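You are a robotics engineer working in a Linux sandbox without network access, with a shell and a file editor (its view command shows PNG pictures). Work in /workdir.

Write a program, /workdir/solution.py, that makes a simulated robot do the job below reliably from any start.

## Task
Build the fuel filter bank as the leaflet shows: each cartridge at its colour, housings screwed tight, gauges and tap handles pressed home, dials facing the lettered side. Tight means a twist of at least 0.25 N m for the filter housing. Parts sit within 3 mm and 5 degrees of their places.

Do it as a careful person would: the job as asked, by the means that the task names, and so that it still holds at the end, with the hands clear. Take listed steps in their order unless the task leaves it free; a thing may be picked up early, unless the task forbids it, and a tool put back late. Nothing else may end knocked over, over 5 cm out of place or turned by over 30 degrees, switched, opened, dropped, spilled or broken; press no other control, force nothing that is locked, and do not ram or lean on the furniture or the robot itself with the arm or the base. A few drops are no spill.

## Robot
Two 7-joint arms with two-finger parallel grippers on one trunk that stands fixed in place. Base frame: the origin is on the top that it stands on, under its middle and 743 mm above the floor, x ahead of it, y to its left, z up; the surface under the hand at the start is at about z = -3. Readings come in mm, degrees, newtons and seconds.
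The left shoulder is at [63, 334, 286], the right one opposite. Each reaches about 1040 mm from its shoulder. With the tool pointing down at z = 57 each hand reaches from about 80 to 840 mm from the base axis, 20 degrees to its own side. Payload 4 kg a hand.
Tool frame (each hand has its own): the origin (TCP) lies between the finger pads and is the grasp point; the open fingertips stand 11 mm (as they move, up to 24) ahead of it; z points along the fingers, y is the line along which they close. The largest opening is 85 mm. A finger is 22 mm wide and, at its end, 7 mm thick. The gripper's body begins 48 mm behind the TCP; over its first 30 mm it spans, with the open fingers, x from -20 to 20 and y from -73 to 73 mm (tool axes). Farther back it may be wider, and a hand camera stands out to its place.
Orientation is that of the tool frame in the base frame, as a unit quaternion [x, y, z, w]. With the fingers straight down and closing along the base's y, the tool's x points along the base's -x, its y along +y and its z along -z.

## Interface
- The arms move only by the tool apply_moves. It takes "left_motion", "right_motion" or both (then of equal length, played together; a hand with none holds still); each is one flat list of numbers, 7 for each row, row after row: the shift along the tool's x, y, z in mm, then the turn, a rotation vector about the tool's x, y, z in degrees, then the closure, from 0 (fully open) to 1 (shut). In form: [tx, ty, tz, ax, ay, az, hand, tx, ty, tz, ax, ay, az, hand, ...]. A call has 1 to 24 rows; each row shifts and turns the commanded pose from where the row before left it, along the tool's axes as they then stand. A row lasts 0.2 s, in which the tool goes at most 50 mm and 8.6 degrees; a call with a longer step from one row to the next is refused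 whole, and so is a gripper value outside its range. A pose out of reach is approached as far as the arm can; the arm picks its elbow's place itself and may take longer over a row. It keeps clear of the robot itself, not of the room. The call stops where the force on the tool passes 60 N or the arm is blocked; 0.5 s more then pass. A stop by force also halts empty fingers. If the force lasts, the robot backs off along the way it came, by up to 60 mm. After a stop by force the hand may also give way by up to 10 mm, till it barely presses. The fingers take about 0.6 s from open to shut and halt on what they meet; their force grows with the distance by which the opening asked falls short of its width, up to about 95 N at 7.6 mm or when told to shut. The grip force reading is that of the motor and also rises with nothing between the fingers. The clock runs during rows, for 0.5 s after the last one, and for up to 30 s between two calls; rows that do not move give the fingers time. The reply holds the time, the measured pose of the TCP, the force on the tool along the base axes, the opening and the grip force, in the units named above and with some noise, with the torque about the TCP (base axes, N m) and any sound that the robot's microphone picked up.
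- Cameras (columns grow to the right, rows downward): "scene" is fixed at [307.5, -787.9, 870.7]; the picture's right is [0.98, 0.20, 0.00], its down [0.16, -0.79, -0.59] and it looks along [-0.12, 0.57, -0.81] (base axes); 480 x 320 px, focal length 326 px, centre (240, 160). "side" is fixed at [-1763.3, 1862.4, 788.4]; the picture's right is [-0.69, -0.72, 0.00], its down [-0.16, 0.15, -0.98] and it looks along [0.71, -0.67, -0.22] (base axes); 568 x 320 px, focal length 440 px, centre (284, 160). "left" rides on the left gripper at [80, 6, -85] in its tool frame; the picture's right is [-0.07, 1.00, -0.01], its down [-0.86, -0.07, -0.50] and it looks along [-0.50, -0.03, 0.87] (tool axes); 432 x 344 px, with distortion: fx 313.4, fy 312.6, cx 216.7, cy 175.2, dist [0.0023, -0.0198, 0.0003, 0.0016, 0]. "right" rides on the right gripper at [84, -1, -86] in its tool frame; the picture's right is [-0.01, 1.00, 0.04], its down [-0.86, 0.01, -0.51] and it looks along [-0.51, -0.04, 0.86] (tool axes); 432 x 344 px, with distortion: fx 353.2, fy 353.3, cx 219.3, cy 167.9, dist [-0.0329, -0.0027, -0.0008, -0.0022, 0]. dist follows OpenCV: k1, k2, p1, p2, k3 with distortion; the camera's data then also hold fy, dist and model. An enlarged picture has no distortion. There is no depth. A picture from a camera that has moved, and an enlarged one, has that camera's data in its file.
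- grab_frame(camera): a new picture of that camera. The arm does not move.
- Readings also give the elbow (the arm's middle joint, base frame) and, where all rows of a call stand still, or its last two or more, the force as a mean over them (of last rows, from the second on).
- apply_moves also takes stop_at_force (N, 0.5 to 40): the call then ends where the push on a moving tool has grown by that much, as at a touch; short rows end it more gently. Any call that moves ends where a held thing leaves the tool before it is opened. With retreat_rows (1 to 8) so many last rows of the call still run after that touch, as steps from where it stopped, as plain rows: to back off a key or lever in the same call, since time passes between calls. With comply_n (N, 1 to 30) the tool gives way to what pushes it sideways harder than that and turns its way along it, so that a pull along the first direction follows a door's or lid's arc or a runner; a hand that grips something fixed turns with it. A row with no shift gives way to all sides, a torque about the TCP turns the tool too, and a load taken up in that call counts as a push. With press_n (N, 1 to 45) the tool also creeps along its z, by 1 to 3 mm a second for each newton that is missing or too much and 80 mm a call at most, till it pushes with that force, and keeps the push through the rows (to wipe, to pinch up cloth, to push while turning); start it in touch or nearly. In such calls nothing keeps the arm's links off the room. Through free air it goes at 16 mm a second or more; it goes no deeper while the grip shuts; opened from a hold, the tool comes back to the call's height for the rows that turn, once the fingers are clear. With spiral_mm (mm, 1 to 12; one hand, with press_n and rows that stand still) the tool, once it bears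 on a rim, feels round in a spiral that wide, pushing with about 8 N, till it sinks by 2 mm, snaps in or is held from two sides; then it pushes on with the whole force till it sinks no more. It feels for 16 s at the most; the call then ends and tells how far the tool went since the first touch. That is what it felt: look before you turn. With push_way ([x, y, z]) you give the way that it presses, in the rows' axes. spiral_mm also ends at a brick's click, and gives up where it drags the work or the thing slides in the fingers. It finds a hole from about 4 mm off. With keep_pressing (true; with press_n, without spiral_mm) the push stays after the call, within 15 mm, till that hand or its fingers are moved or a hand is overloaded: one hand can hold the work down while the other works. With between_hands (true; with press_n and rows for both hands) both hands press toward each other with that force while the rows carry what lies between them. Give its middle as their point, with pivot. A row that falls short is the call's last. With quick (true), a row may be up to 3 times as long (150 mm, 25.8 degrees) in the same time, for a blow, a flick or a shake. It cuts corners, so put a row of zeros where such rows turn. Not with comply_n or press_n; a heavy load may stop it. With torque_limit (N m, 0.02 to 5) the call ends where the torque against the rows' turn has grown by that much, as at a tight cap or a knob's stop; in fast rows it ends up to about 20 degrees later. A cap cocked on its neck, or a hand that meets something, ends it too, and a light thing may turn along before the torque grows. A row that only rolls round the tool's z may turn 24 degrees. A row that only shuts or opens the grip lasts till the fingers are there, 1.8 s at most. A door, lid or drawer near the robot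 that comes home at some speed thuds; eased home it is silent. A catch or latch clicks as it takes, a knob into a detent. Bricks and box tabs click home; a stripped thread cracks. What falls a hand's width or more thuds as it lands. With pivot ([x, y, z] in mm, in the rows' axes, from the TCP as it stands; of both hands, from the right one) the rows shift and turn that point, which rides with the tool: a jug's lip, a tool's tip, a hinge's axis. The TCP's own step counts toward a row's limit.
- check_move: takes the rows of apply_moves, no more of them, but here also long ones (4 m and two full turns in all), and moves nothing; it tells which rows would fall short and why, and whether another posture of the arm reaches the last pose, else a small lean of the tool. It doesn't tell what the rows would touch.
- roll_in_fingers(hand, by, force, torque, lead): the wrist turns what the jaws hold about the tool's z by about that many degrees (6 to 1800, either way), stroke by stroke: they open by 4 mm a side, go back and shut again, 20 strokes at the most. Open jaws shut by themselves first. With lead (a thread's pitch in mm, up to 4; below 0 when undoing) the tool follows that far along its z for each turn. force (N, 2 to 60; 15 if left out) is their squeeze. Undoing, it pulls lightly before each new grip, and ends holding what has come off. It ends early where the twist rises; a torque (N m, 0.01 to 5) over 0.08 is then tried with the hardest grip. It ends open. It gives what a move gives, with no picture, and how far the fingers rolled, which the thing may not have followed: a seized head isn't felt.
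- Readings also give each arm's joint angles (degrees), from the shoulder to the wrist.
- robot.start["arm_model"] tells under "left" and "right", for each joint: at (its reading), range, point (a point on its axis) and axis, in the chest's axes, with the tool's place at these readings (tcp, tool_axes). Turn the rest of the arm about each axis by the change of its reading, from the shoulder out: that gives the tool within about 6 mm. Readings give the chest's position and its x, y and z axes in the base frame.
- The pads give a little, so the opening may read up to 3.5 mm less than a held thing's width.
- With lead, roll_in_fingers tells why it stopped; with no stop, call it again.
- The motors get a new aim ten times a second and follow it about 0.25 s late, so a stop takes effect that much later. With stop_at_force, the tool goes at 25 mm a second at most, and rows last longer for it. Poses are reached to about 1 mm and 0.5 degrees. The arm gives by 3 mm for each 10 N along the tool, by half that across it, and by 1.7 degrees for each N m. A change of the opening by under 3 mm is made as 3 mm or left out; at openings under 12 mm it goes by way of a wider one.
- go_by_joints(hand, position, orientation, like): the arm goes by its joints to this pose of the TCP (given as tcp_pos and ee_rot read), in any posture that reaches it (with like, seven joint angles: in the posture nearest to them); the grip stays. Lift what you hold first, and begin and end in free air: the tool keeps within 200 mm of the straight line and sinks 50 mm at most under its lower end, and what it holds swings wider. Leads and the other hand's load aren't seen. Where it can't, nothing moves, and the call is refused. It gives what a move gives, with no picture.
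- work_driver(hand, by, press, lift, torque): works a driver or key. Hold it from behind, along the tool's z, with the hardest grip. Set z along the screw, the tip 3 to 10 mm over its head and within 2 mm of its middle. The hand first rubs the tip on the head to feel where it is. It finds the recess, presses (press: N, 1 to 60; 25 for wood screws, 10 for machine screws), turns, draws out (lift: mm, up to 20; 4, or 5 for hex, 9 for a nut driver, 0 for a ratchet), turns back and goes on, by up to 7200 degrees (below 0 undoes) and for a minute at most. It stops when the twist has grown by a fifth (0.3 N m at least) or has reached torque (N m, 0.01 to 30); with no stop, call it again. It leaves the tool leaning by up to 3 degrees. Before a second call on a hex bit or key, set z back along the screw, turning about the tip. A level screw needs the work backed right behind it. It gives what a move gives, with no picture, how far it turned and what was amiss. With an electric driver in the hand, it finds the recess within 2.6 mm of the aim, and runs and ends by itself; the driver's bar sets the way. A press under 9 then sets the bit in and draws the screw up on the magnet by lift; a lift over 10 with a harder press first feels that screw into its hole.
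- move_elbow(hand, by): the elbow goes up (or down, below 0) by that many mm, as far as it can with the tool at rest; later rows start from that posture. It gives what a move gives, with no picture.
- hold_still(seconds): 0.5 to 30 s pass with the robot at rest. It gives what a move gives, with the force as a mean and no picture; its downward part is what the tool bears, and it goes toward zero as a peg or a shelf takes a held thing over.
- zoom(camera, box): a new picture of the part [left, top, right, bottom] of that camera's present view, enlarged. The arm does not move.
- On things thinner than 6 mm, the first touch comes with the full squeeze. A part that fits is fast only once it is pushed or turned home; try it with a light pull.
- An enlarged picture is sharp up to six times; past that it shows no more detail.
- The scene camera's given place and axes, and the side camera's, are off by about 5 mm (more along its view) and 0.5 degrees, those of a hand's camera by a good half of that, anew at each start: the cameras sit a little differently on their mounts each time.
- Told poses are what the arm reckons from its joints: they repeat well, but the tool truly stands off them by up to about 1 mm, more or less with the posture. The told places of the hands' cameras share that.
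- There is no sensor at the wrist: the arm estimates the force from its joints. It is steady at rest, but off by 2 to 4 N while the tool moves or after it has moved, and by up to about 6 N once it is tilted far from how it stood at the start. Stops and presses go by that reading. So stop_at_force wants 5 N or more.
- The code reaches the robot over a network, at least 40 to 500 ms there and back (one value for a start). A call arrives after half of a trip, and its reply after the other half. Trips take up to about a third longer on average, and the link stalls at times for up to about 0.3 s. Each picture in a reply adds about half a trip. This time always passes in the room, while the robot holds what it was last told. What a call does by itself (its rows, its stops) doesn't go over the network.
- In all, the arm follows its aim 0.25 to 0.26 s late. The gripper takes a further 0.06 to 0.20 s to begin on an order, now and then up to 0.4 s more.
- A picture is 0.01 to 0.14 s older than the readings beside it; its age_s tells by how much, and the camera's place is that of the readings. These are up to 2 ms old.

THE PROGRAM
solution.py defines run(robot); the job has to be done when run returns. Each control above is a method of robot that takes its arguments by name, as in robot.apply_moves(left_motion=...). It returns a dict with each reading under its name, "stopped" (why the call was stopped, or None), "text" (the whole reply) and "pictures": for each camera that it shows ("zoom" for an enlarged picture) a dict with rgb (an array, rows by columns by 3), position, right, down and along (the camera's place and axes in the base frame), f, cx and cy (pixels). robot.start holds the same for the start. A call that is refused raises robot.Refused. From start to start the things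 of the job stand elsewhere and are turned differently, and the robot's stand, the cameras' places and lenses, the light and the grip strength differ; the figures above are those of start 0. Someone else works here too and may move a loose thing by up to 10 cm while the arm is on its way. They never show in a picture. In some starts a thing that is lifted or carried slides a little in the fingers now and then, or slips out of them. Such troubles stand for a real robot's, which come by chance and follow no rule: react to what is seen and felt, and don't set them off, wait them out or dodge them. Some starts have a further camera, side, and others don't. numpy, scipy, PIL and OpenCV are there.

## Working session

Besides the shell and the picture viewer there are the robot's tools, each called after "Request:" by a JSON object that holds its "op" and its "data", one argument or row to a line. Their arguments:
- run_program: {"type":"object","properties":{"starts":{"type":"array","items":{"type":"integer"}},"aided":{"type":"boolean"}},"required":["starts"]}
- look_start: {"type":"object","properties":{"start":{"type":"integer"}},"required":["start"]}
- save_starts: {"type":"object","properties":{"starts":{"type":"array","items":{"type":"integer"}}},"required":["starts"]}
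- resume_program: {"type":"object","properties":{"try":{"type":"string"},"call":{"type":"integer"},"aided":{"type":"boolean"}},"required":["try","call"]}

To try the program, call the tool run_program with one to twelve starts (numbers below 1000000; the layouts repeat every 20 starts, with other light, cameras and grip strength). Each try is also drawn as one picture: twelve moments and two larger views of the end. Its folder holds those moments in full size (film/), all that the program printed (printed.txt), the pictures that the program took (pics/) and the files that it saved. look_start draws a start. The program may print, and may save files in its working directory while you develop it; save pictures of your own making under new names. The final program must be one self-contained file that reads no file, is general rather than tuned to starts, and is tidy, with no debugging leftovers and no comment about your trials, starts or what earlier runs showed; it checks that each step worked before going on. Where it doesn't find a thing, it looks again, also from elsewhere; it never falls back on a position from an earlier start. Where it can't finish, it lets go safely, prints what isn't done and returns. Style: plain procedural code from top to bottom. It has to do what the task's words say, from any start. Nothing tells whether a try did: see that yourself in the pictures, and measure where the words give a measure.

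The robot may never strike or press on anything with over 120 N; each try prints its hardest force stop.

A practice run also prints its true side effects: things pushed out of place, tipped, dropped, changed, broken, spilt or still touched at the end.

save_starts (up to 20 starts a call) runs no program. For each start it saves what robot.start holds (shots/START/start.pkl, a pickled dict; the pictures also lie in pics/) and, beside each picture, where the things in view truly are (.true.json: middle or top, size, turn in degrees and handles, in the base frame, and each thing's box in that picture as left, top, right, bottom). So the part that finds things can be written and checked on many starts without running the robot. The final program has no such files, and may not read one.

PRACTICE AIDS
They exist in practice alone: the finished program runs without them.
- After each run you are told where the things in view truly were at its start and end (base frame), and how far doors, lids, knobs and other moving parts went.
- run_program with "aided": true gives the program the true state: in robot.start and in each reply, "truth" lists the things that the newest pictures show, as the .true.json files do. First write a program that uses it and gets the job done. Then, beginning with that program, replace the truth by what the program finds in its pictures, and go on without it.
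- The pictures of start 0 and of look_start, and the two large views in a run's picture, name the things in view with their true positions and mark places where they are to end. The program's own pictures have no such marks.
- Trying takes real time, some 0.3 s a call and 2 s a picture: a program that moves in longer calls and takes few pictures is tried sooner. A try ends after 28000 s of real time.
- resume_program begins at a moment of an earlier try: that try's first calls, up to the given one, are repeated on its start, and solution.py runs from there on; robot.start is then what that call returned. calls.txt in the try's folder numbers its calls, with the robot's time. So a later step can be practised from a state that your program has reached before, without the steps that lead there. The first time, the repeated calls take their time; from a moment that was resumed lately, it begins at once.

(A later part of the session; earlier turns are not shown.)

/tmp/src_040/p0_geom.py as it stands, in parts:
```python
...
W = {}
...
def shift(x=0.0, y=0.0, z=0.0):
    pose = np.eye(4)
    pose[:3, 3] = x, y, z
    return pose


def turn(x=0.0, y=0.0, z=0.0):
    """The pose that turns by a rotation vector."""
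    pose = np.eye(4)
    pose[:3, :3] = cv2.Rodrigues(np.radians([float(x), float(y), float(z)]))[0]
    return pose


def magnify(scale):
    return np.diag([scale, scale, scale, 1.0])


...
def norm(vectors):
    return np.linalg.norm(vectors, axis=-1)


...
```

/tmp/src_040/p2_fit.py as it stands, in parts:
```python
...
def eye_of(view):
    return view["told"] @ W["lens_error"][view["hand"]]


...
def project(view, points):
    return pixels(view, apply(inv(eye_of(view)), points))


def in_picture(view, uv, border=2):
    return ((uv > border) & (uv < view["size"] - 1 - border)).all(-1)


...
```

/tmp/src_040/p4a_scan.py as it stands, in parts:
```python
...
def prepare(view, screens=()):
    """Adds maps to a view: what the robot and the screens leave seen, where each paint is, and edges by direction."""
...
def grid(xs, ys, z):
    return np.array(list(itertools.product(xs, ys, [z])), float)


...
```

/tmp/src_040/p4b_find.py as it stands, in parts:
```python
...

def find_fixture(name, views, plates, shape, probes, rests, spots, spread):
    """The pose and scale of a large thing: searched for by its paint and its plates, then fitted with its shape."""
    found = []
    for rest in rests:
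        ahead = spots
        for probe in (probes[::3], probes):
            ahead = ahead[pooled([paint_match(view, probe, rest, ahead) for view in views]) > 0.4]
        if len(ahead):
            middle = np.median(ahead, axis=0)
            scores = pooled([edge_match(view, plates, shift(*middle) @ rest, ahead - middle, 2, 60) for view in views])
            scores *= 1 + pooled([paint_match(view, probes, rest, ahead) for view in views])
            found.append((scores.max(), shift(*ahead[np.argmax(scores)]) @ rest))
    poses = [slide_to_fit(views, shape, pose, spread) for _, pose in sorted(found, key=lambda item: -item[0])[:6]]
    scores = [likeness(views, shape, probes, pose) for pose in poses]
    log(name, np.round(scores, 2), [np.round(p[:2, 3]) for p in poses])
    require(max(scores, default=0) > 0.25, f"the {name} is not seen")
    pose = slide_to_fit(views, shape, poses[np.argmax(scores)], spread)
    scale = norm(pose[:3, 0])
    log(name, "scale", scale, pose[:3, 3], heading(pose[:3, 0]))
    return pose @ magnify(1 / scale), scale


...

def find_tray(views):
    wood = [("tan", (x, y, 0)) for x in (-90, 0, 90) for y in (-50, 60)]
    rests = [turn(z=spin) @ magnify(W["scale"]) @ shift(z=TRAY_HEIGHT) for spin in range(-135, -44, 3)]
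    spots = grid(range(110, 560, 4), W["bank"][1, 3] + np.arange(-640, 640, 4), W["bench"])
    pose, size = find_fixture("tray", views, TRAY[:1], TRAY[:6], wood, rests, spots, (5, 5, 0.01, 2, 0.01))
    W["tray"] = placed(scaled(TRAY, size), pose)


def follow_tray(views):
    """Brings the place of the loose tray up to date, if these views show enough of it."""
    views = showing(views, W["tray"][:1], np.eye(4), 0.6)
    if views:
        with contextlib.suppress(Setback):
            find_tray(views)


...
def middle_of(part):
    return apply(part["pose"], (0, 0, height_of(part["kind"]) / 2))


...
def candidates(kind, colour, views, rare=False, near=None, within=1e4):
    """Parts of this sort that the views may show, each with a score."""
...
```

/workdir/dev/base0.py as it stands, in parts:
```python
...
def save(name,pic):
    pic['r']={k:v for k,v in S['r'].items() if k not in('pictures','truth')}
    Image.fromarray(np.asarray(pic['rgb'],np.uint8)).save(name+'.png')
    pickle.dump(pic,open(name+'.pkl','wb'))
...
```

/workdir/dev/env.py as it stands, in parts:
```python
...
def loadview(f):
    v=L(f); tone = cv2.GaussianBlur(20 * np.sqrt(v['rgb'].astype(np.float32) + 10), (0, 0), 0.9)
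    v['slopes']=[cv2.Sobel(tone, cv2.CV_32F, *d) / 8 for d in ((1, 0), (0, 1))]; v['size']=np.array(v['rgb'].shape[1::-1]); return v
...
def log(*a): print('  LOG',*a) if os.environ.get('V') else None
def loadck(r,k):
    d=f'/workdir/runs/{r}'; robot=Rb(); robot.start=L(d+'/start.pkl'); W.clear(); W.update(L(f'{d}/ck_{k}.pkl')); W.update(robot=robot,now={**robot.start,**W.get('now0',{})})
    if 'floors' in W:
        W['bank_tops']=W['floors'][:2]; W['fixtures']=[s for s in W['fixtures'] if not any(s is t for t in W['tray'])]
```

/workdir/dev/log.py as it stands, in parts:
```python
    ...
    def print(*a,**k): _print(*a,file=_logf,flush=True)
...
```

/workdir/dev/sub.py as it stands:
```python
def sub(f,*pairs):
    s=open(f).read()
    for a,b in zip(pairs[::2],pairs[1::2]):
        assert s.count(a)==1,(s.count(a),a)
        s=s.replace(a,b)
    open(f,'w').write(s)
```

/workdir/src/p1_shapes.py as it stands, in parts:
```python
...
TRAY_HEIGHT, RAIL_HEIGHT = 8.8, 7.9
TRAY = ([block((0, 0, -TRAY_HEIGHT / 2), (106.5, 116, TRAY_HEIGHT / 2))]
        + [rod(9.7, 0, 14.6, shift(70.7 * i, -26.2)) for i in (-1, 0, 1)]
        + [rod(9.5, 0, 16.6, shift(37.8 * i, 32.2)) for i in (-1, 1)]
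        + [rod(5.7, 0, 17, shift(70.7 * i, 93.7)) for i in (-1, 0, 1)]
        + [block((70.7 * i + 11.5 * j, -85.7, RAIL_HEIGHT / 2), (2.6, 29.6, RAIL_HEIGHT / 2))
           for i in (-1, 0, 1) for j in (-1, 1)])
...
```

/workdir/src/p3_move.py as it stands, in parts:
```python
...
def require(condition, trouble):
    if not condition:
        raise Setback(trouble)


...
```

```bash
cd /workdir && cp -r src /tmp/src_046 && cat dev/sub.py && python3 - <<'E'
exec(open('dev/sub.py').read())
sub('src/p4b_find.py',
'''def find_fixture(name, views, plates, shape, probes, rests, spots, spread):''',
'''def find_fixture(name, views, plates, shape, probes, rests, spots, spread, least=0.25):''',
'''    require(max(scores, default=0) > 0.25, f"the {name} is not seen")''',
'''    require(max(scores, default=0) > least, f"the {name} is not seen")''',
'''def find_tray(views):
    wood = [("tan", (x, y, 0)) for x in (-90, 0, 90) for y in (-50, 60)]
    rests = [turn(z=spin) @ magnify(W["scale"]) @ shift(z=TRAY_HEIGHT) for spin in range(-135, -44, 3)]
    spots = grid(range(110, 560, 4), W["bank"][1, 3] + np.arange(-640, 640, 4), W["bench"])
    pose, size = find_fixture("tray", views, TRAY[:1], TRAY[:6], wood, rests, spots, (5, 5, 0.01, 2, 0.01))
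''',
'''def find_tray(views, near=np.zeros(2), within=1e4, least=0.25):
    wood = [("tan", (x, y, 0)) for x in (-90, 0, 90) for y in (-50, 60)]
    rests = [turn(z=spin) @ magnify(W["scale"]) @ shift(z=TRAY_HEIGHT) for spin in range(-135, -44, 3)]
    spots = grid(range(110, 560, 4), W["bank"][1, 3] + np.arange(-640, 640, 4), W["bench"])
    spots = spots[norm(spots[:, :2] - near) < within]
    pose, size = find_fixture("tray", views, TRAY[:1], TRAY[:6], wood, rests, spots, (5, 5, 0.01, 2, 0.01), least)
''',
'''    if views:
        with contextlib.suppress(Setback):
            find_tray(views)
''',
'''    for within in (25, 150) if views else ():
        with contextlib.suppress(Setback):
            return find_tray(views, W["tray"][0]["pose"][:2, 3], within, 0.4)
''')
E
cat > /tmp/t1.py <<'E'
exec(open('/workdir/dev/env.py').read())
os.environ['V']='1'
loadck('046_start126',5)
V=[prepare(loadview(f'/workdir/runs/046_start126/views/{n:04d}.pkl'),W['leaflet']) for n in (380,383)]
print(W['tray'][0]['pose'][:3,3]); follow_tray(V); print(W['tray'][0]['pose'][:3,3])
W['parts']=[p for p in W['parts'] if p['kind']!='tube' or p['done']]
for p in candidates('tube',None,V,True): print(np.round(middle_of(p)),round(p['score'],2))
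E
ls runs/046_start126/views | sed -n '/037/,/039/p' | tr '\n' ' '; python3 /tmp/t1.py
```

```text
def sub(f,*pairs):
    s=open(f).read()
    for a,b in zip(pairs[::2],pairs[1::2]):
        assert s.count(a)==1,(s.count(a),a)
        s=s.replace(a,b)
    open(f,'w').write(s)
[222.84 -71.94  -0.14]
  LOG tray [0.53 0.54 0.26 0.46 0.26 0.21] [array([222., -71.]), array([222., -71.]), array([216., -77.]), array([224., -71.]), array([209., -82.]), array([210., -75.])]
  LOG tray scale 1.0541433179377848 [221.75 -71.45   4.5 ] -58.034041165387634
[221.75 -71.45  -0.14]
[308. -49.  39.] 0.94
[273. 133.   4.] 0.46
[243. 143.  40.] 0.4
[269. 130.  40.] 0.47
[248. 136.   4.] 0.46
[242. 144.  40.] 0.49
[343. 154.   4.] 0.31
[249. 134.  40.] 0.43
[318. 131.   4.] 0.4
[ 360. -153.    4.] 0.39
[258. 132.  40.] 0.32
[ 357. -153.    4.] 0.4
[111.   3.   4.] 0.4
[325. 119.  30.] 0.37
[ 339. -179.    4.] 0.37
[333. 127.   4.] 0.37
[264. 132.  40.] 0.26
[350. -19.   4.] 0.33
[ 337. -179.    4.] 0.4
[ 344. -144.    4.] 0.36
[326. -32.  13.] 0.26
[134.  43.   4.] 0.39
[349. -40.   4.] 0.26
```

```bash
cd /workdir && grep -n -E "DROP|candidate|confirm tube|Setback|tray scale" runs/046_start112/log.txt | sed -n '22,140p' | cut -c1-170
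```

```text
107:  LOG confirm tube [ 480. -379.   42.] [0.38, 0.14, 0.81] [-3.2  1.1 -0.4] [-0.  0.  0.]
108:  LOG candidate ('tube', None) [ 454. -447.   42.] 0.42
111:  LOG confirm tube [ 454. -447.   42.] [0.89] [-1.2 -1.8 -0.2] [ 0.  0. -0.]
136:Look: DROP ring [ 282. -361.  118.]
140:Setback with a ring: dropped.
148:  LOG tray scale 1.0226190428535977 [ 378.38 -383.91    8.15] -94.511496790428
156:  LOG candidate ('ring', None) [ 281. -359.   18.] 0.88
277:  LOG confirm tube [ 492. -317.   41.] [0.89] [ 0.4  1.5 -0.2] [-0. -0. -0.]
290:Look: DROP tube [ 510. -344.  108.]
294:Setback with a tube: dropped.
302:  LOG tray scale 1.0251518063895946 [ 377.92 -383.65    8.15] -94.41023928225326
308:  LOG candidate ('tube', None) [ 306. -260.    8.] 0.57
311:  LOG confirm tube [ 306. -260.    8.] [0.17, 0.12, 0.26, 0.19, 0.23, 0.25, 0.35, 0.18, 0.2, 0.17, 0.2, 0.2] [0.9 1.4 3. ] [ 1. 18.  3.]
314:  LOG confirm tube [ 306. -260.    8.] [0.3, 0.26, 0.25, 0.16, 0.11, 0.11, 0.04, 0.17, 0.1, 0.13, 0.07, 0.15] [ 1.  -0.9 -0. ] [ 0.  0. -2.]
315:  LOG candidate ('tube', None) [ 358. -223.   42.] 0.56
318:  LOG confirm tube [ 358. -223.   42.] [0.21, 0.2, 0.09, 0.11, 0.04, 0.2, 0.13, 0.27, -0.02, -0.02, 0.04, 0.07] [0.4 1.3 2.9] [ -3. -17.  -2.]
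321:  LOG confirm tube [ 358. -223.   42.] [0.27, 0.28, 0.07, 0.07, 0.0, 0.13, 0.07, 0.13, -0.02, 0.12, 0.12, 0.15] [-0.5 -0.2  0. ] [-0. -0. -9.]
322:  LOG candidate ('tube', None) [ 355. -204.   42.] 0.56
325:  LOG confirm tube [ 355. -204.   42.] [0.24, 0.22, 0.07, 0.15, 0.07, 0.3, 0.16, 0.28, -0.06, 0.04, 0.11, 0.02] [0.1 5.  1.7] [-24.  -2.  -1.]
328:  LOG confirm tube [ 355. -204.   42.] [0.43, 0.36, 0.14, 0.32, 0.03, 0.51, 0.09, 0.51, 0.07, 0.19, 0.26, 0.25] [2.6 0.8 6.3] [-4. -1. -9.]
329:  LOG candidate ('tube', None) [ 356. -197.   42.] 0.5
332:  LOG confirm tube [ 356. -197.   42.] [0.14, 0.11, 0.34, 0.06, 0.11, 0.1, 0.06, 0.05, -0.0, -0.01, 0.01, 0.02] [-1.  1. -0.] [ 0. -0. 16.]
335:  LOG confirm tube [ 356. -197.   42.] [0.17, 0.13, 0.5, 0.11, 0.11, 0.19, 0.12, 0.04, 0.09, 0.14, 0.07, 0.1] [-0.3  4.   0. ] [ 0. -0. 16.]
336:  LOG candidate ('tube', None) [ 357. -193.    8.] 0.48
339:  LOG confirm tube [ 357. -193.    8.] [0.08, 0.06, 0.08, 0.01, 0.04, 0.04, 0.02, 0.02, -0.03, -0.01, -0.06, -0.07] [-0.5  1.3 -0. ] [-0.  0.  4.]
342:  LOG confirm tube [ 357. -193.    8.] [0.13, 0.09, 0.08, 0.03, 0.02, 0.1, 0.07, 0.02, -0.02, 0.0, -0.08, -0.03] [-1.2 -0.4  0. ] [ 0. -0.  0.]
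343:  LOG candidate ('tube', None) [ 359. -264.    8.] 0.48
346:  LOG confirm tube [ 359. -264.    8.] [0.45, 0.24, 0.28, 0.43, 0.41, 0.39, 0.13, 0.15, 0.15, 0.16, 0.3, 0.32] [ 2.6 -1.4  0. ] [0. 0. 0.]
349:  LOG confirm tube [ 359. -264.    8.] [0.37, 0.23, 0.36, 0.22, 0.31, 0.28, 0.26, 0.23, 0.27, 0.05, 0.24, 0.08] [ 0.7 -1.  -0. ] [ 0.  0. -1.]
350:  LOG candidate ('tube', None) [ 350. -177.   12.] 0.45
353:  LOG confirm tube [ 350. -177.   12.] [0.08, 0.06, 0.08, 0.31, 0.27, 0.54, 0.28, 0.31, 0.14, 0.13, 0.13, 0.13] [-2.2 -0.5  3.5] [-17.  -2.  -2.]
356:  LOG confirm tube [ 348. -177.   16.] [0.36, 0.18, 0.11, 0.28, 0.25, 0.09, 0.09, 0.12, 0.23, 0.24, 0.21, 0.13] [ 0.7  1.2 -0. ] [0. 0. 1.]
357:  LOG candidate ('tube', None) [ 325. -260.    8.] 0.44
360:  LOG confirm tube [ 325. -260.    8.] [0.27, 0.31, 0.26, 0.2, 0.24, 0.07, 0.31, 0.21, 0.02, 0.15, 0.02, 0.14] [ 1.5 -0.1 -0. ] [ 0. -0. -9.]
363:  LOG confirm tube [ 325. -260.    8.] [0.3, 0.29, 0.22, 0.18, 0.18, 0.2, 0.19, 0.16, 0.18, 0.14, 0.17, 0.12] [ 0.8  2.  -0. ] [ 0. -0.  0.]
364:  LOG candidate ('tube', None) [ 340. -237.   42.] 0.42
365:  LOG candidate ('tube', None) [ 433. -500.    8.] 0.42
366:  LOG candidate ('tube', None) [ 357. -237.    8.] 0.42
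367:  LOG candidate ('tube', None) [ 452. -258.    8.] 0.41
368:  LOG candidate ('tube', None) [ 338. -236.   42.] 0.4
369:  LOG candidate ('tube', None) [ 310. -240.    7.] 0.4
370:  LOG candidate ('tube', None) [ 590. -334.    8.] 0.36
371:  LOG candidate ('tube', None) [ 340. -248.   33.] 0.36
372:  LOG candidate ('tube', None) [ 464. -274.    8.] 0.35
373:  LOG candidate ('tube', None) [ 336. -230.   42.] 0.33
374:  LOG candidate ('tube', None) [ 479. -273.    8.] 0.31
375:  LOG candidate ('tube', None) [ 452. -227.    8.] 0.29
376:  LOG candidate ('tube', None) [ 450. -255.    8.] 0.28
377:  LOG candidate ('tube', None) [ 483. -235.    8.] 0.27
378:  LOG candidate ('tube', None) [ 330. -258.    8.] 0.27
430:  LOG tray scale 1.0208402524643518 [ 378.36 -383.25    8.15] -94.41258576322683
446:  LOG candidate ('tube', None) [268.  90.  12.] 0.67
451:  LOG confirm tube [ 477. -378.   41.] [0.86] [0.9 0.9 0.1] [0. 0. 0.]
485:  LOG confirm tube [ 452. -449.   41.] [0.85] [0.6 1.2 0.1] [-0.  0. -0.]
519:  LOG confirm tube [268.  90.  12.] [0.35, 0.29, 0.25, 0.34, 0.39, 0.37, 0.32, 0.37, 0.06, 0.23, 0.07, 0.24] [-1.9  0.2  4.5] [16. -7.  2.]
522:  LOG confirm tube [268.  90.  12.] [0.5, 0.12, 0.48, 0.42, 0.44, 0.44, 0.35, 0.63, 0.38, 0.17, 0.39, 0.01] [ 0.9 -1.8  3.3] [  2. -14.  -4.]
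530:  LOG candidate ('tube', None) [268.  90.  12.] 0.61
533:  LOG confirm tube [268.  90.  12.] [0.42, 0.4, 0.25, 0.34, 0.33, 0.33, 0.12, 0.31, 0.09, 0.16, 0.12, 0.24] [ 1.7  2.4 -0. ] [ 0. -0. -3.]
536:  LOG confirm tube [268.  90.  12.] [0.25, 0.32, 0.29, 0.2, 0.27, 0.27, 0.23, 0.21, 0.15, 0.19, 0.12, 0.2] [-0.5  1.   0. ] [-0.  0. -3.]
537:  LOG candidate ('tube', None) [302.  95.   9.] 0.59
540:  LOG confirm tube [302.  95.   9.] [0.65, 0.36, 0.41, 0.37, 0.4, 0.64, 0.36, 0.56, 0.52, 0.5, 0.26, 0.18] [-5.3 -0.7  0.1] [-0.  0. -1.]
541:  LOG candidate ('tube', None) [244.  88.   8.] 0.54
544:  LOG confirm tube [244.  88.   8.] [0.49, 0.39, 0.44, 0.46, 0.47, 0.37, 0.39, 0.31, -0.02, 0.25, 0.13, 0.3] [ 3.5  1.1 -0. ] [0. 0. 5.]
547:  LOG confirm tube [244.  88.   8.] [0.46, 0.42, 0.39, 0.35, 0.26, 0.19, 0.26, 0.24, 0.19, 0.32, 0.06, 0.3] [ 3.2  0.9 -0.1] [-0.  0.  5.]
548:  LOG candidate ('tube', None) [234.  62.  42.] 0.51
551:  LOG confirm tube [234.  62.  42.] [0.15, 0.14, 0.06, 0.11, -0.01, 0.0, 0.13, 0.12, -0.09, -0.05, 0.29, 0.44] [ 6.9  6.4 -0.1] [-0. -0.  0.]
554:  LOG confirm tube [234.  62.  42.] [0.05, 0.08, 0.01, -0.04, -0.02, 0.01, -0.01, -0.03, -0.02, -0.06, -0.02, -0.07] [ 0.  -3.5 -0. ] [ 0.  0. -8.]
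555:  LOG candidate ('tube', None) [236.  44.  42.] 0.5
558:  LOG confirm tube [236.  44.  42.] [0.14, 0.23, 0.08, 0.22, 0.02, 0.0, 0.11, 0.21, -0.01, -0.04, 0.38, 0.44] [ 7.2  1.1 -0. ] [-0. -0.  0.]
561:  LOG confirm tube [236.  44.  42.] [0.06, 0.09, 0.05, -0.03, 0.02, -0.04, -0.02, -0.01, -0.02, -0.07, -0.02, -0.02] [-1.2 -0.7  0. ] [ -0.   0. -11.]
562:  LOG candidate ('tube', None) [316.  52.  42.] 0.49
565:  LOG confirm tube [316.  52.  42.] [0.49, 0.35, 0.3, 0.63, 0.26, 0.28, 0.58, 0.52, 0.36, 0.39, 0.35, 0.33] [-0.7  0.1  0.1] [-7. -1.  2.]
570:  LOG confirm tube [315.  52.  42.] [0.25, 0.24, 0.13, 0.18, 0.17, 0.19, 0.18, 0.21, 0.12, 0.12, 0.1, 0.01] [-2.1 -0.3  0. ] [-0.  0. -0.]
571:Setback with a tube: a part is no longer where it was.
578:  LOG candidate ('tube', None) [242.  88.  12.] 0.66
581:  LOG confirm tube [242.  88.  12.] [0.5, 0.45, 0.47, 0.44, 0.38, 0.38, 0.39, 0.35, -0.03, 0.2, 0.24, 0.33] [ 0.5  1.8 -0. ] [ 0. -0.  0.]
584:  LOG confirm tube [242.  88.  12.] [0.4, 0.39, 0.31, 0.32, 0.31, 0.32, 0.33, 0.34, 0.2, 0.22, 0.12, 0.31] [-0.   0.5 -0. ] [ 0. -0.  0.]
585:  LOG candidate ('tube', None) [254.  90.   8.] 0.61
588:  LOG confirm tube [254.  90.   8.] [0.42, 0.31, 0.37, 0.4, 0.41, 0.39, 0.54, 0.42, 0.39, 0.28, 0.15, 0.22] [3.6 0.7 2.7] [-1. 15. -4.]
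591:  LOG confirm tube [257.  91.  11.] [0.43, 0.37, 0.4, 0.33, 0.31, 0.24, 0.66, 0.35, 0.4, 0.1, 0.27, 0.12] [ 2.5 -0.6  2.6] [ 3. 13.  4.]
592:  LOG candidate ('tube', None) [315.  96.   8.] 0.55
595:  LOG confirm tube [315.  96.   8.] [0.52, 0.35, 0.34, 0.45, 0.46, 0.47, 0.53, 0.33, 0.43, 0.34, 0.45, 0.34] [-2.1  0.4  3.7] [-1. 15. -3.]
598:  LOG confirm tube [313.  96.  12.] [0.51, 0.34, 0.5, 0.41, 0.43, 0.44, 0.54, 0.44, 0.41, 0.22, 0.4, 0.2] [-0.1 -1.   3.8] [ 3. 14.  4.]
599:  LOG candidate ('tube', None) [246.  17.  42.] 0.53
602:  LOG confirm tube [246.  17.  42.] [0.38, 0.36, 0.36, 0.3, 0.26, 0.4, 0.28, 0.3, -0.05, 0.32, 0.25, 0.32] [ 2.6 -1.5  2.6] [-13.   2.   3.]
605:  LOG confirm tube [246.  17.  42.] [0.5, 0.49, 0.53, 0.4, 0.26, 0.24, 0.41, 0.41, -0.06, -0.08, 0.36, 0.42] [ 1.9  4.4 -0.1] [-0. -0. -0.]
606:  LOG candidate ('tube', None) [245.  32.  42.] 0.51
609:  LOG confirm tube [245.  32.  42.] [0.39, 0.4, 0.38, 0.27, 0.27, 0.41, 0.32, 0.27, -0.07, 0.17, 0.27, 0.27] [ 2.6 -0.5  3. ] [-14.   2.   4.]
612:  LOG confirm tube [245.  32.  42.] [0.57, 0.56, 0.56, 0.47, 0.42, 0.48, 0.51, 0.5, -0.08, -0.07, 0.47, 0.43] [ 2.3  1.5 -0. ] [ 0.  0. -0.]
613:  LOG candidate ('tube', None) [315.  22.  42.] 0.49
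616:  LOG confirm tube [315.  22.  42.] [0.36, 0.22, 0.35, 0.33, 0.31, 0.4, 0.33, 0.29, 0.17, 0.08, 0.21, 0.22] [2.3 0.8 2.8] [-15.   2.   4.]
619:  LOG confirm tube [315.  22.  42.] [0.53, 0.24, 0.48, 0.41, 0.23, 0.17, 0.41, 0.45, 0.12, 0.09, 0.33, 0.29] [ 1.9 -2.3 -0.1] [-0. -0. -0.]
620:  LOG candidate ('tube', None) [239.  58.  42.] 0.48
623:  LOG confirm tube [239.  58.  42.] [0.41, 0.3, 0.13, 0.33, 0.1, 0.17, 0.13, 0.3, -0.05, 0.03, 0.35, 0.3] [ 2.9  4.3 -0.1] [-0. -0.  0.]
626:  LOG confirm tube [239.  58.  42.] [0.12, 0.4, 0.23, 0.07, 0.33, 0.0, 0.04, 0.03, -0.01, -0.05, 0.32, 0.34] [ 5.2 -0.1 -0.1] [ 0.  0. -2.]
627:  LOG candidate ('tube', None) [294.  73.  42.] 0.46
630:  LOG confirm tube [294.  73.  42.] [0.55, 0.27, 0.48, 0.62, 0.62, 0.61, 0.48, 0.31, 0.17, 0.36, 0.17, 0.54] [-1.1  2.6  0.1] [-1. 10. -2.]
637:  LOG confirm tube [293.  76.  42.] [0.18, 0.18, 0.25, 0.18, 0.18, 0.16, 0.11, 0.18, 0.14, 0.09, -0.06, 0.06] [-8.2  1.4 -0.4] [-0. -0. -5.]
638:Setback with a tube: a part is no longer where it was.
650:  LOG candidate ('tube', None) [278.  91.  12.] 0.74
653:  LOG confirm tube [278.  91.  12.] [0.62, 0.25, 0.6, 0.54, 0.58, 0.58, 0.15, 0.16, 0.25, 0.37, 0.07, 0.32] [ 0.   2.7 -0. ] [0. 0. 1.]
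658:  LOG confirm tube [278.  94.  12.] [0.57, 0.56, 0.38, 0.71, 0.71, 0.73, 0.61, 0.68, 0.46, 0.43, 0.37, 0.43] [-4.4  6.3 10.7] [-15.  -1.  -0.]
666:Setback with a tube: the left hand missed the tube.
671:  LOG confirm tube [273. 100.  23.] [0.78, 0.77, 0.77, 0.7, 0.71, 0.7, 0.7, 0.71, 0.66, 0.66, 0.66, 0.66] [-1.8  0.4  0.7] [ 0.  0. -0.]
679:Setback with a tube: the left hand missed the tube.
685:  LOG confirm tube [272. 101.  23.] [0.21, 0.17, 0.17, 0.1, 0.17, 0.17, 0.1, 0.05, 0.17, 0.25, 0.66, 0.26] [  3.2 -11.7  -0.2] [0. 0. 0.]
686:Setback with a tube: a part lies otherwise than it seemed.
690:  LOG confirm tube [275.  89.  23.] [0.41, 0.36, 0.35, 0.5, 0.52, 0.54, 0.54, 0.41, 0.14, 0.38, 0.09, 0.36] [-1.7  3.3  7.3] [-19.  -2.   0.]
693:  LOG confirm tube [273.  92.  31.] [0.29, 0.13, 0.15, 0.2, 0.2, 0.18, 0.19, 0.29, 0.39, 0.02, 0.35, 0.03] [-6.9 -7.9 -0.1] [ 0. -0.  0.]
702:  LOG candidate ('tube', None) [259.  91.  12.] 0.57
705:  LOG confirm tube [259.  91.  12.] [0.43, 0.26, 0.34, 0.34, 0.33, 0.35, 0.59, 0.46, 0.21, 0.22, 0.01, 0.17] [0.8 1.4 2.8] [-1. 15. -3.]
706:  LOG candidate ('tube', None) [303.  94.  12.] 0.54
709:  LOG confirm tube [303.  94.  12.] [0.65, 0.38, 0.43, 0.49, 0.4, 0.43, 0.34, 0.58, 0.38, 0.5, 0.05, 0.2] [-5.6  1.1  0.1] [-0.  0. -4.]
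712:  LOG confirm tube [297.  95.  12.] [0.65, 0.51, 0.63, 0.58, 0.57, 0.54, 0.44, 0.48, 0.42, 0.31, 0.25, 0.49] [-0.   0.3  0. ] [ 0. -0. -0.]
733:  LOG confirm tube [297.  95.  12.] [0.61, 0.6, 0.4, 0.57, 0.8, 0.78, 0.33, 0.72, 0.4, 0.48, 0.32, 0.4] [-9.   6.3 10. ] [16.  2. -0.]
734:Setback with a tube: a part lies otherwise than it seemed.
739:  LOG confirm tube [288. 101.  22.] [0.8, 0.79, 0.79, 0.71, 0.7, 0.72, 0.63, 0.72, 0.63, 0.67, 0.65, 0.67] [-1.   0.3  0.5] [ 0.  0. -0.]
747:Setback with a tube: the left hand missed the tube.
```

```bash
cd /workdir; grep -E "confirm tube" runs/0[34]*/log.txt | awk -F'[][]' '{split($2,a," "); if (a[3]+0<25) print}' | grep -v 046_start112 | cut -c1-150 | head -30; sed -n 294,308p runs/046_start112/log.txt | cut -c1-120; ls runs/046_start112/views | tr '\n' ' ' | cut -c1-1500
```

```text
runs/046_start124/log.txt:  LOG confirm tube [ 411. -226.    9.] [0.81, 0.54, 0.8, 0.79, 0.51, 0.77, 0.61, 0.74] [0.4 0.4 0.2] [ 0.  0. -0.]
Setback with a tube: dropped.
   #269 t549.1 hold_ r {'seconds': 0.5} p[509.4, -345.2, 176.8] F[-0.9, -0.8, -1.7] M[0.11, -0.1, 0.18] w14.0 g0.1  
   #270 t552.0 go_by r  p[518.6, -314.2, 245.8] F[-3.1, -1.6, -1.6] M[0.18, -0.46, 0.16] w14.0 g0.0  
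   #271 t553.5 apply r  p[519.5, -314.2, 245.6] F[-3.2, -1.4, -2.0] M[-0.01, -0.41, 0.11] w85.3 g0.1  
   #272 t554.8 hold_ r {'seconds': 0.5} p[519.5, -314.2, 245.7] F[-3.3, -1.5, -1.9] M[-0.01, -0.42, 0.11] w85.3 g0.1  
   #274 t557.9 go_by r  p[487.4, -321.5, 245.5] F[-1.7, 0.0, -1.8] M[-0.19, -0.27, 0.14] w85.3 g0.1  
   #275 t559.1 hold_ r {'seconds': 0.5} p[487.6, -321.4, 245.5] F[-1.6, 0.0, -1.8] M[-0.19, -0.27, 0.13] w85.3 g0.1  
  LOG tray [0.55 0.55 0.55 0.2  0.23 0.16] [array([ 378., -384.]), array([ 378., -384.]), array([ 378., -384.]), array([
  LOG tray scale 1.0251518063895946 [ 377.92 -383.65    8.15] -94.41023928225326
  LOG still plug [ 467. -246.   12.] [0.9  0.81]
  LOG still gauge [ 423. -285.   18.] [0.84 0.88]
  LOG still gauge [ 515. -423.   13.] [0.69 0.69]
  LOG still tube [ 477. -378.   41.] [0.93 0.88]
  LOG still tube [ 452. -449.   41.] [0.78 0.74]
  LOG candidate ('tube', None) [ 306. -260.    8.] 0.57
0002.pkl 0003.pkl 0004.pkl 0006.pkl 0007.pkl 0008.pkl 0011.pkl 0014.pkl 0017.pkl 0020.pkl 0023.pkl 0026.pkl 0029.pkl 0032.pkl 0035.pkl 0039.pkl 0042.pkl 0045.pkl 0048.pkl 0051.pkl 0054.pkl 0057.pkl 0060.pkl 0063.pkl 0067.pkl 0068.pkl 0069.pkl 0073.pkl 0074.pkl 0075.pkl 0081.pkl 0082.pkl 0083.pkl 0086.pkl 0087.pkl 0088.pkl 0091.part 0091.pkl 0094.part 0094.pkl 0097.part 0097.pkl 0100.part 0100.pkl 0103.part 0103.pkl 0106.part 0106.pkl 0109.part 0109.pkl 0112.part 0112.pkl 0115.part 0115.pkl 0118.pkl 0123.pkl 0124.part 0124.pkl 0134.pkl 0143.pkl 0146.pkl 0151.pkl 0152.part 0152.pkl 0164.pkl 0167.pkl 0176.part 0176.pkl 0178.part 0178.pkl 0186.pkl 0187.part 0187.pkl 0197.pkl 0200.pkl 0211.part 0211.pkl 0213.part 0213.pkl 0219.pkl 0220.part 0220.pkl 0232.pkl 0236.pkl 0247.part 0247.pkl 0249.part 0249.pkl 0255.pkl 0256.part 0256.pkl 0264.pkl 0273.pkl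 0276.pkl 0279.part 0279.pkl 0282.part 0282.pkl 0285.part 0285.pkl 0288.part 0288.pkl 0291.part 0291.pkl 0294.part 0294.pkl 0297.part 0297.pkl 0300.part 0300.pkl 0303.part 0303.pkl 0306.part 0306.pkl 0309.part 0309.pkl 0312.part 0312.pkl 0315.part 0315.pkl 0318.part 0318.pkl 0321.part 0321.pkl 0324.part 0324.pkl 0327.pkl 0330.pkl 0333.pkl 0336.pkl 0339.pkl 0342.pkl 0345.pkl 0349.pkl 0352.pkl 0355.pkl 0358.pkl 0361.pkl 0366.pkl 0369.pkl 0372.pkl 0376.pkl 0379.pkl 0382.pkl 0385.pkl 0388.pkl 0391.pkl 0394.pkl 0397.pkl 0402.pkl 0403.part 0403.pkl 0411.pkl 0414.pkl 0424.part 0424.pkl 0429.pkl 0430.part 0430.pkl 0438.pkl 0441.pkl 0453.part 04
```

```bash
cd /workdir && cat dev/log.py | head -60; cat > /tmp/t2.py <<'E'
exec(open('/workdir/dev/env.py').read())
from PIL import Image
ims=[loadview(f'/workdir/runs/046_start112/views/{n:04d}.pkl')['rgb'] for n in (273,276)]
Image.fromarray(np.hstack(ims)).resize((1728,688),Image.LANCZOS).save('/tmp/a.png')
E
python3 /tmp/t2.py; grep -n -B12 "confirm tube \[ 411" runs/046_start124/log.txt | cut -c1-100; ls runs/046_start124/fits | tr '\n' ' ' | cut -c1-900
```

```text
# ---- dev logging
if not globals().get('FAKE'):
    _logf=open('log.txt','w'); _print=print
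    def print(*a,**k): _print(*a,file=_logf,flush=True)
_call=call; W['n']=0
def call(control,**a):
    t=time.time()
    try: r=_call(control,**a)
    except Exception as e:
        print('   REFUSED',control,e,np.round(a.get('like',0)),np.round(a.get('position',0))); raise
    W['n']+=1
    if control not in('zoom','grab_frame','check_move'):
        h=a.get('hand') or ('left' if 'left_motion' in a else 'right' if 'right_motion' in a else W.get('lasth','left')); W['lasth']=h
        ex=' | '.join(l for l in r['text'].split('\n') if not l.startswith(('t:','left_','right_','chest','left joints','right joints')))
        o={k:v for k,v in a.items() if k not in('left_motion','right_motion','hand','position','orientation','like')}
        print(f"   #{W['n']} t{r['t']} {control[:5]} {h[0]} {o or ''} p{r[h+'_tcp_pos']} F{r[h+'_ft_force']} M{r[h+'_ft_torque']} w{r[h+'_gripper_width']} g{r[h+'_grasp_force']}",('STOP '+r['stopped']) if r['stopped'] else '',ex,flush=True)
    return r
_look=look
def look(hand,*a,**k):
    v=_look(hand,*a,**k); v['n']=W['n']
    os.makedirs('views',exist_ok=True)
    pickle.dump({**{k:x for k,x in v.items() if k!='slopes'},'tool':tool(hand),'opening':opening(hand)},open(f"views/{W['n']:04d}.pkl",'wb'))
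    return v
def note(what,terms,values,shares):
    print('  FIT',what,np.round(values,2),np.round(shares,2))
    os.makedirs('fits',exist_ok=True); W['nf']=W.get('nf',0)+1
    s,v,wh,sc=terms[-1]
    Image.fromarray(draw(v,[(s,wh(values),sc)],1,f"{W['n']} {what} {shares[-1]:.2f}")).save(f"fits/{W['n']:04d}_{W['nf']%1000:03d}_{what.replace(' ','')}.png")
def note_part(what,part,v,pose,share):
    os.makedirs('fits',exist_ok=True)
    pickle.dump((part,pose),open(f"views/{v['n']:04d}.part",'wb'))
    Image.fromarray(draw(v,[(W['shapes'][part['kind']],inv(eye_of(v))@pose,screens_in(v,beside(part)))],1,f"     {what} {share:.2f}")).save(f"fits/{W['n']:04d}_{what.replace(' ','')}.png")
def checkpoint(name):
    pickle.dump({**{k:v for k,v in W.items() if k not in('robot','now')},'now0':{k:v for k,v in W['now'].items() if k!='pictures'}},open(f'ck_{name}.pkl','wb')); print('CHECKPOINT',name,'call',W['n'])
def truth(kind=''):
    r=call('grab_frame',camera='scene')
    for t in r.get('truth',[]):
        if kind in t['name']: print('  TRUE',t['name'],t['centre'],apply(inv(W['bank']),t['centre']),t['yaw'],t['tilt'],t['foot_top_z'])
def log(*a): print('  LOG',*a)
375-   #334 t640.2 hold_ r {'seconds': 0.5} p[258.2, 27.7, 110.9] F[-0.8, 1.2, -0.5] M[-0.16, -0.09,
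376-  LOG pushed tube [ 0.1  0.1 -0.7]
377-   #335 t641.3 apply r  p[258.2, 27.7, 110.9] F[-0.9, 1.3, -0.4] M[-0.19, -0.09, -0.02] w29.2 g0
378-   #336 t642.9 apply r  p[258.2, 27.2, 171.6] F[-1.9, 0.9, -0.5] M[-0.18, -0.42, -0.18] w29.2 g0
379-   #337 t644.1 hold_ r {'seconds': 0.5} p[258.0, 27.2, 171.4] F[-2.0, 0.8, -0.7] M[-0.15, -0.44,
380-  LOG on seat tube [ 0.2 -0.1 -0.2] [-0.  0.] 0.98
381-SEAT 5 ('tube', None) wall 1240
382-CHECKPOINT 5 call 338
383-   #339 t647.0 apply r  p[258.0, 27.2, 171.5] F[-2.0, 0.7, -0.6] M[-0.15, -0.44, -0.14] w25.2 g0
384-   #340 t656.0 go_by r  p[406.1, -214.3, 87.2] F[-3.9, -1.0, -0.8] M[0.18, -0.65, -0.06] w25.2 g
385-   #341 t657.0 apply r  p[406.1, -214.3, 87.3] F[-4.1, -0.8, -0.9] M[0.14, -0.69, -0.05] w33.1 g
386-   #342 t658.1 hold_ r {'seconds': 0.5} p[406.1, -214.3, 87.3] F[-3.7, -1.1, -0.7] M[0.2, -0.62,
387:  LOG confirm tube [ 411. -226.    9.] [0.81, 0.54, 0.8, 0.79, 0.51, 0.77, 0.61, 0.74] [0.4 0.4 
0080_001_calibrate.png 0083_confirm.png 0086_confirm.png 0089_confirm.png 0092_confirm.png 0095_confirm.png 0098_confirm.png 0101_confirm.png 0104_confirm.png 0115_confirm.png 0129_002_inhand.png 0132_003_inhand.png 0132_004_seat.png 0145_clings.png 0147_onseat.png 0153_confirm.png 0163_005_inhand.png 0166_006_inhand.png 0166_007_seat.png 0179_clings.png 0181_onseat.png 0196_onseat.png 0203_confirm.png 0213_008_inhand.png 0231_confirm.png 0241_009_inhand.png 0244_010_inhand.png 0244_011_seat.png 0253_clings.png 0255_onseat.png 0262_confirm.png 0270_012_inhand.png 0290_confirm.png 0298_013_inhand.png 0301_014_inhand.png 0301_015_seat.png 0311_onseat.png 0317_confirm.png 0325_016_inhand.png 0328_017_inhand.png 0328_018_seat.png 0338_onseat.png 0344_confirm.png 0352_019_inhand.png 0355_020_inhand.png 0369_021_inhand.png 0374_022_inhand.png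 0374_023_seat.png 0384_onseat.png 0389_confirm.png 
```

View /tmp/a.png

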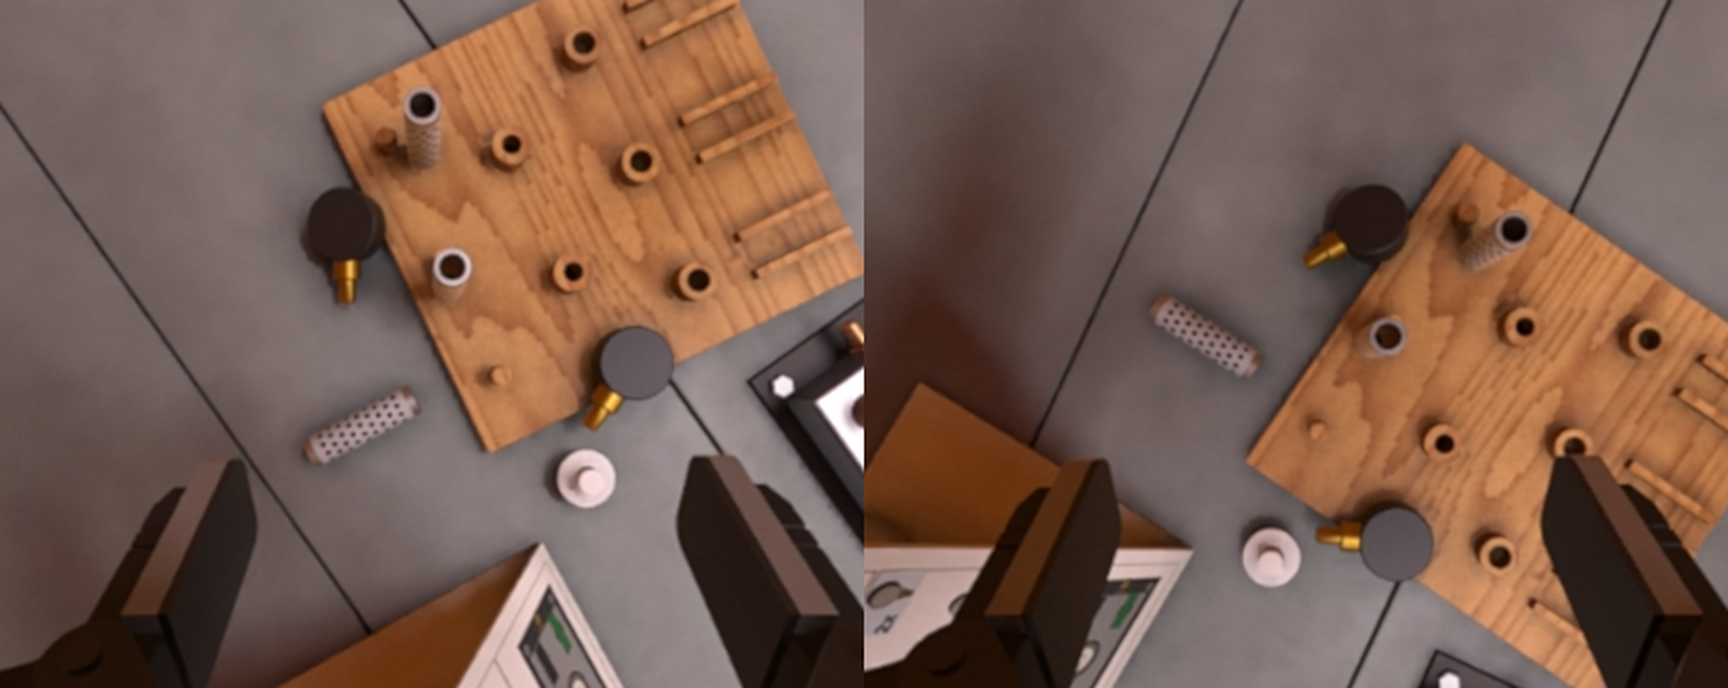

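```bash
cd /workdir && cat > /tmp/t2.py <<'E'
exec(open('/workdir/dev/env.py').read())
from PIL import Image
def dotted(view):
    g=np.log(view['rgb'][...,1].astype(np.float32)+20)
    e=np.sqrt(np.maximum(cv2.cornerMinEigenVal(g,5),0))
    return cv2.medianBlur(e,5)
rows=[]
for r,k,P in (('046_start112',3,(560,-333,8)),('046_start124',5,(411,-226,9))):
    loadck(r,k)
    for f in sorted(glob.glob(f'/workdir/runs/{r}/views/*.pkl')):
        n=int(f[-8:-4])
        if n<272 or (r[-3:]=='124' and n>340): continue
        v=loadview(f)
        uv=project(v,np.array(P,float))
        if v['f']<400 and in_picture(v,uv,25) and uv[1]<230 and len(rows)<12:
            d=dotted(v); u,w=uv.astype(int)
            print(r,n,v['hand'],round(norm(eye_of(v)[:3,3]-P)),np.round(d[w-1:w+2,u-1:u+2].mean(),3),np.round(np.percentile(d,(50,90,99)),3))
            rows.append(np.vstack([v['rgb'],np.dstack([np.clip(d*5000,0,255).astype(np.uint8)]*3)]))
while len(rows)%4: rows.append(rows[0]*0)
Image.fromarray(np.vstack([np.hstack(rows[i:i+4]) for i in range(0,min(len(rows),8),4)])).save('/tmp/a.png')
E
python3 /tmp/t2.py
```

```text
046_start112 273 right 355 0.204 [0.01 0.04 0.18]
046_start112 276 right 355 0.197 [0.01 0.04 0.17]
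046_start112 339 right 379 0.185 [0.01 0.03 0.15]
046_start112 342 right 408 0.191 [0.01 0.04 0.17]
046_start112 355 right 427 0.171 [0.01 0.05 0.17]
046_start112 402 right 270 0.208 [0.01 0.04 0.16]
046_start112 562 right 651 0.054 [0.01 0.07 0.2 ]
046_start124 281 right 344 0.207 [0.01 0.04 0.17]
046_start124 284 right 344 0.198 [0.01 0.04 0.17]
046_start124 289 right 260 0.2 [0.01 0.05 0.16]
```

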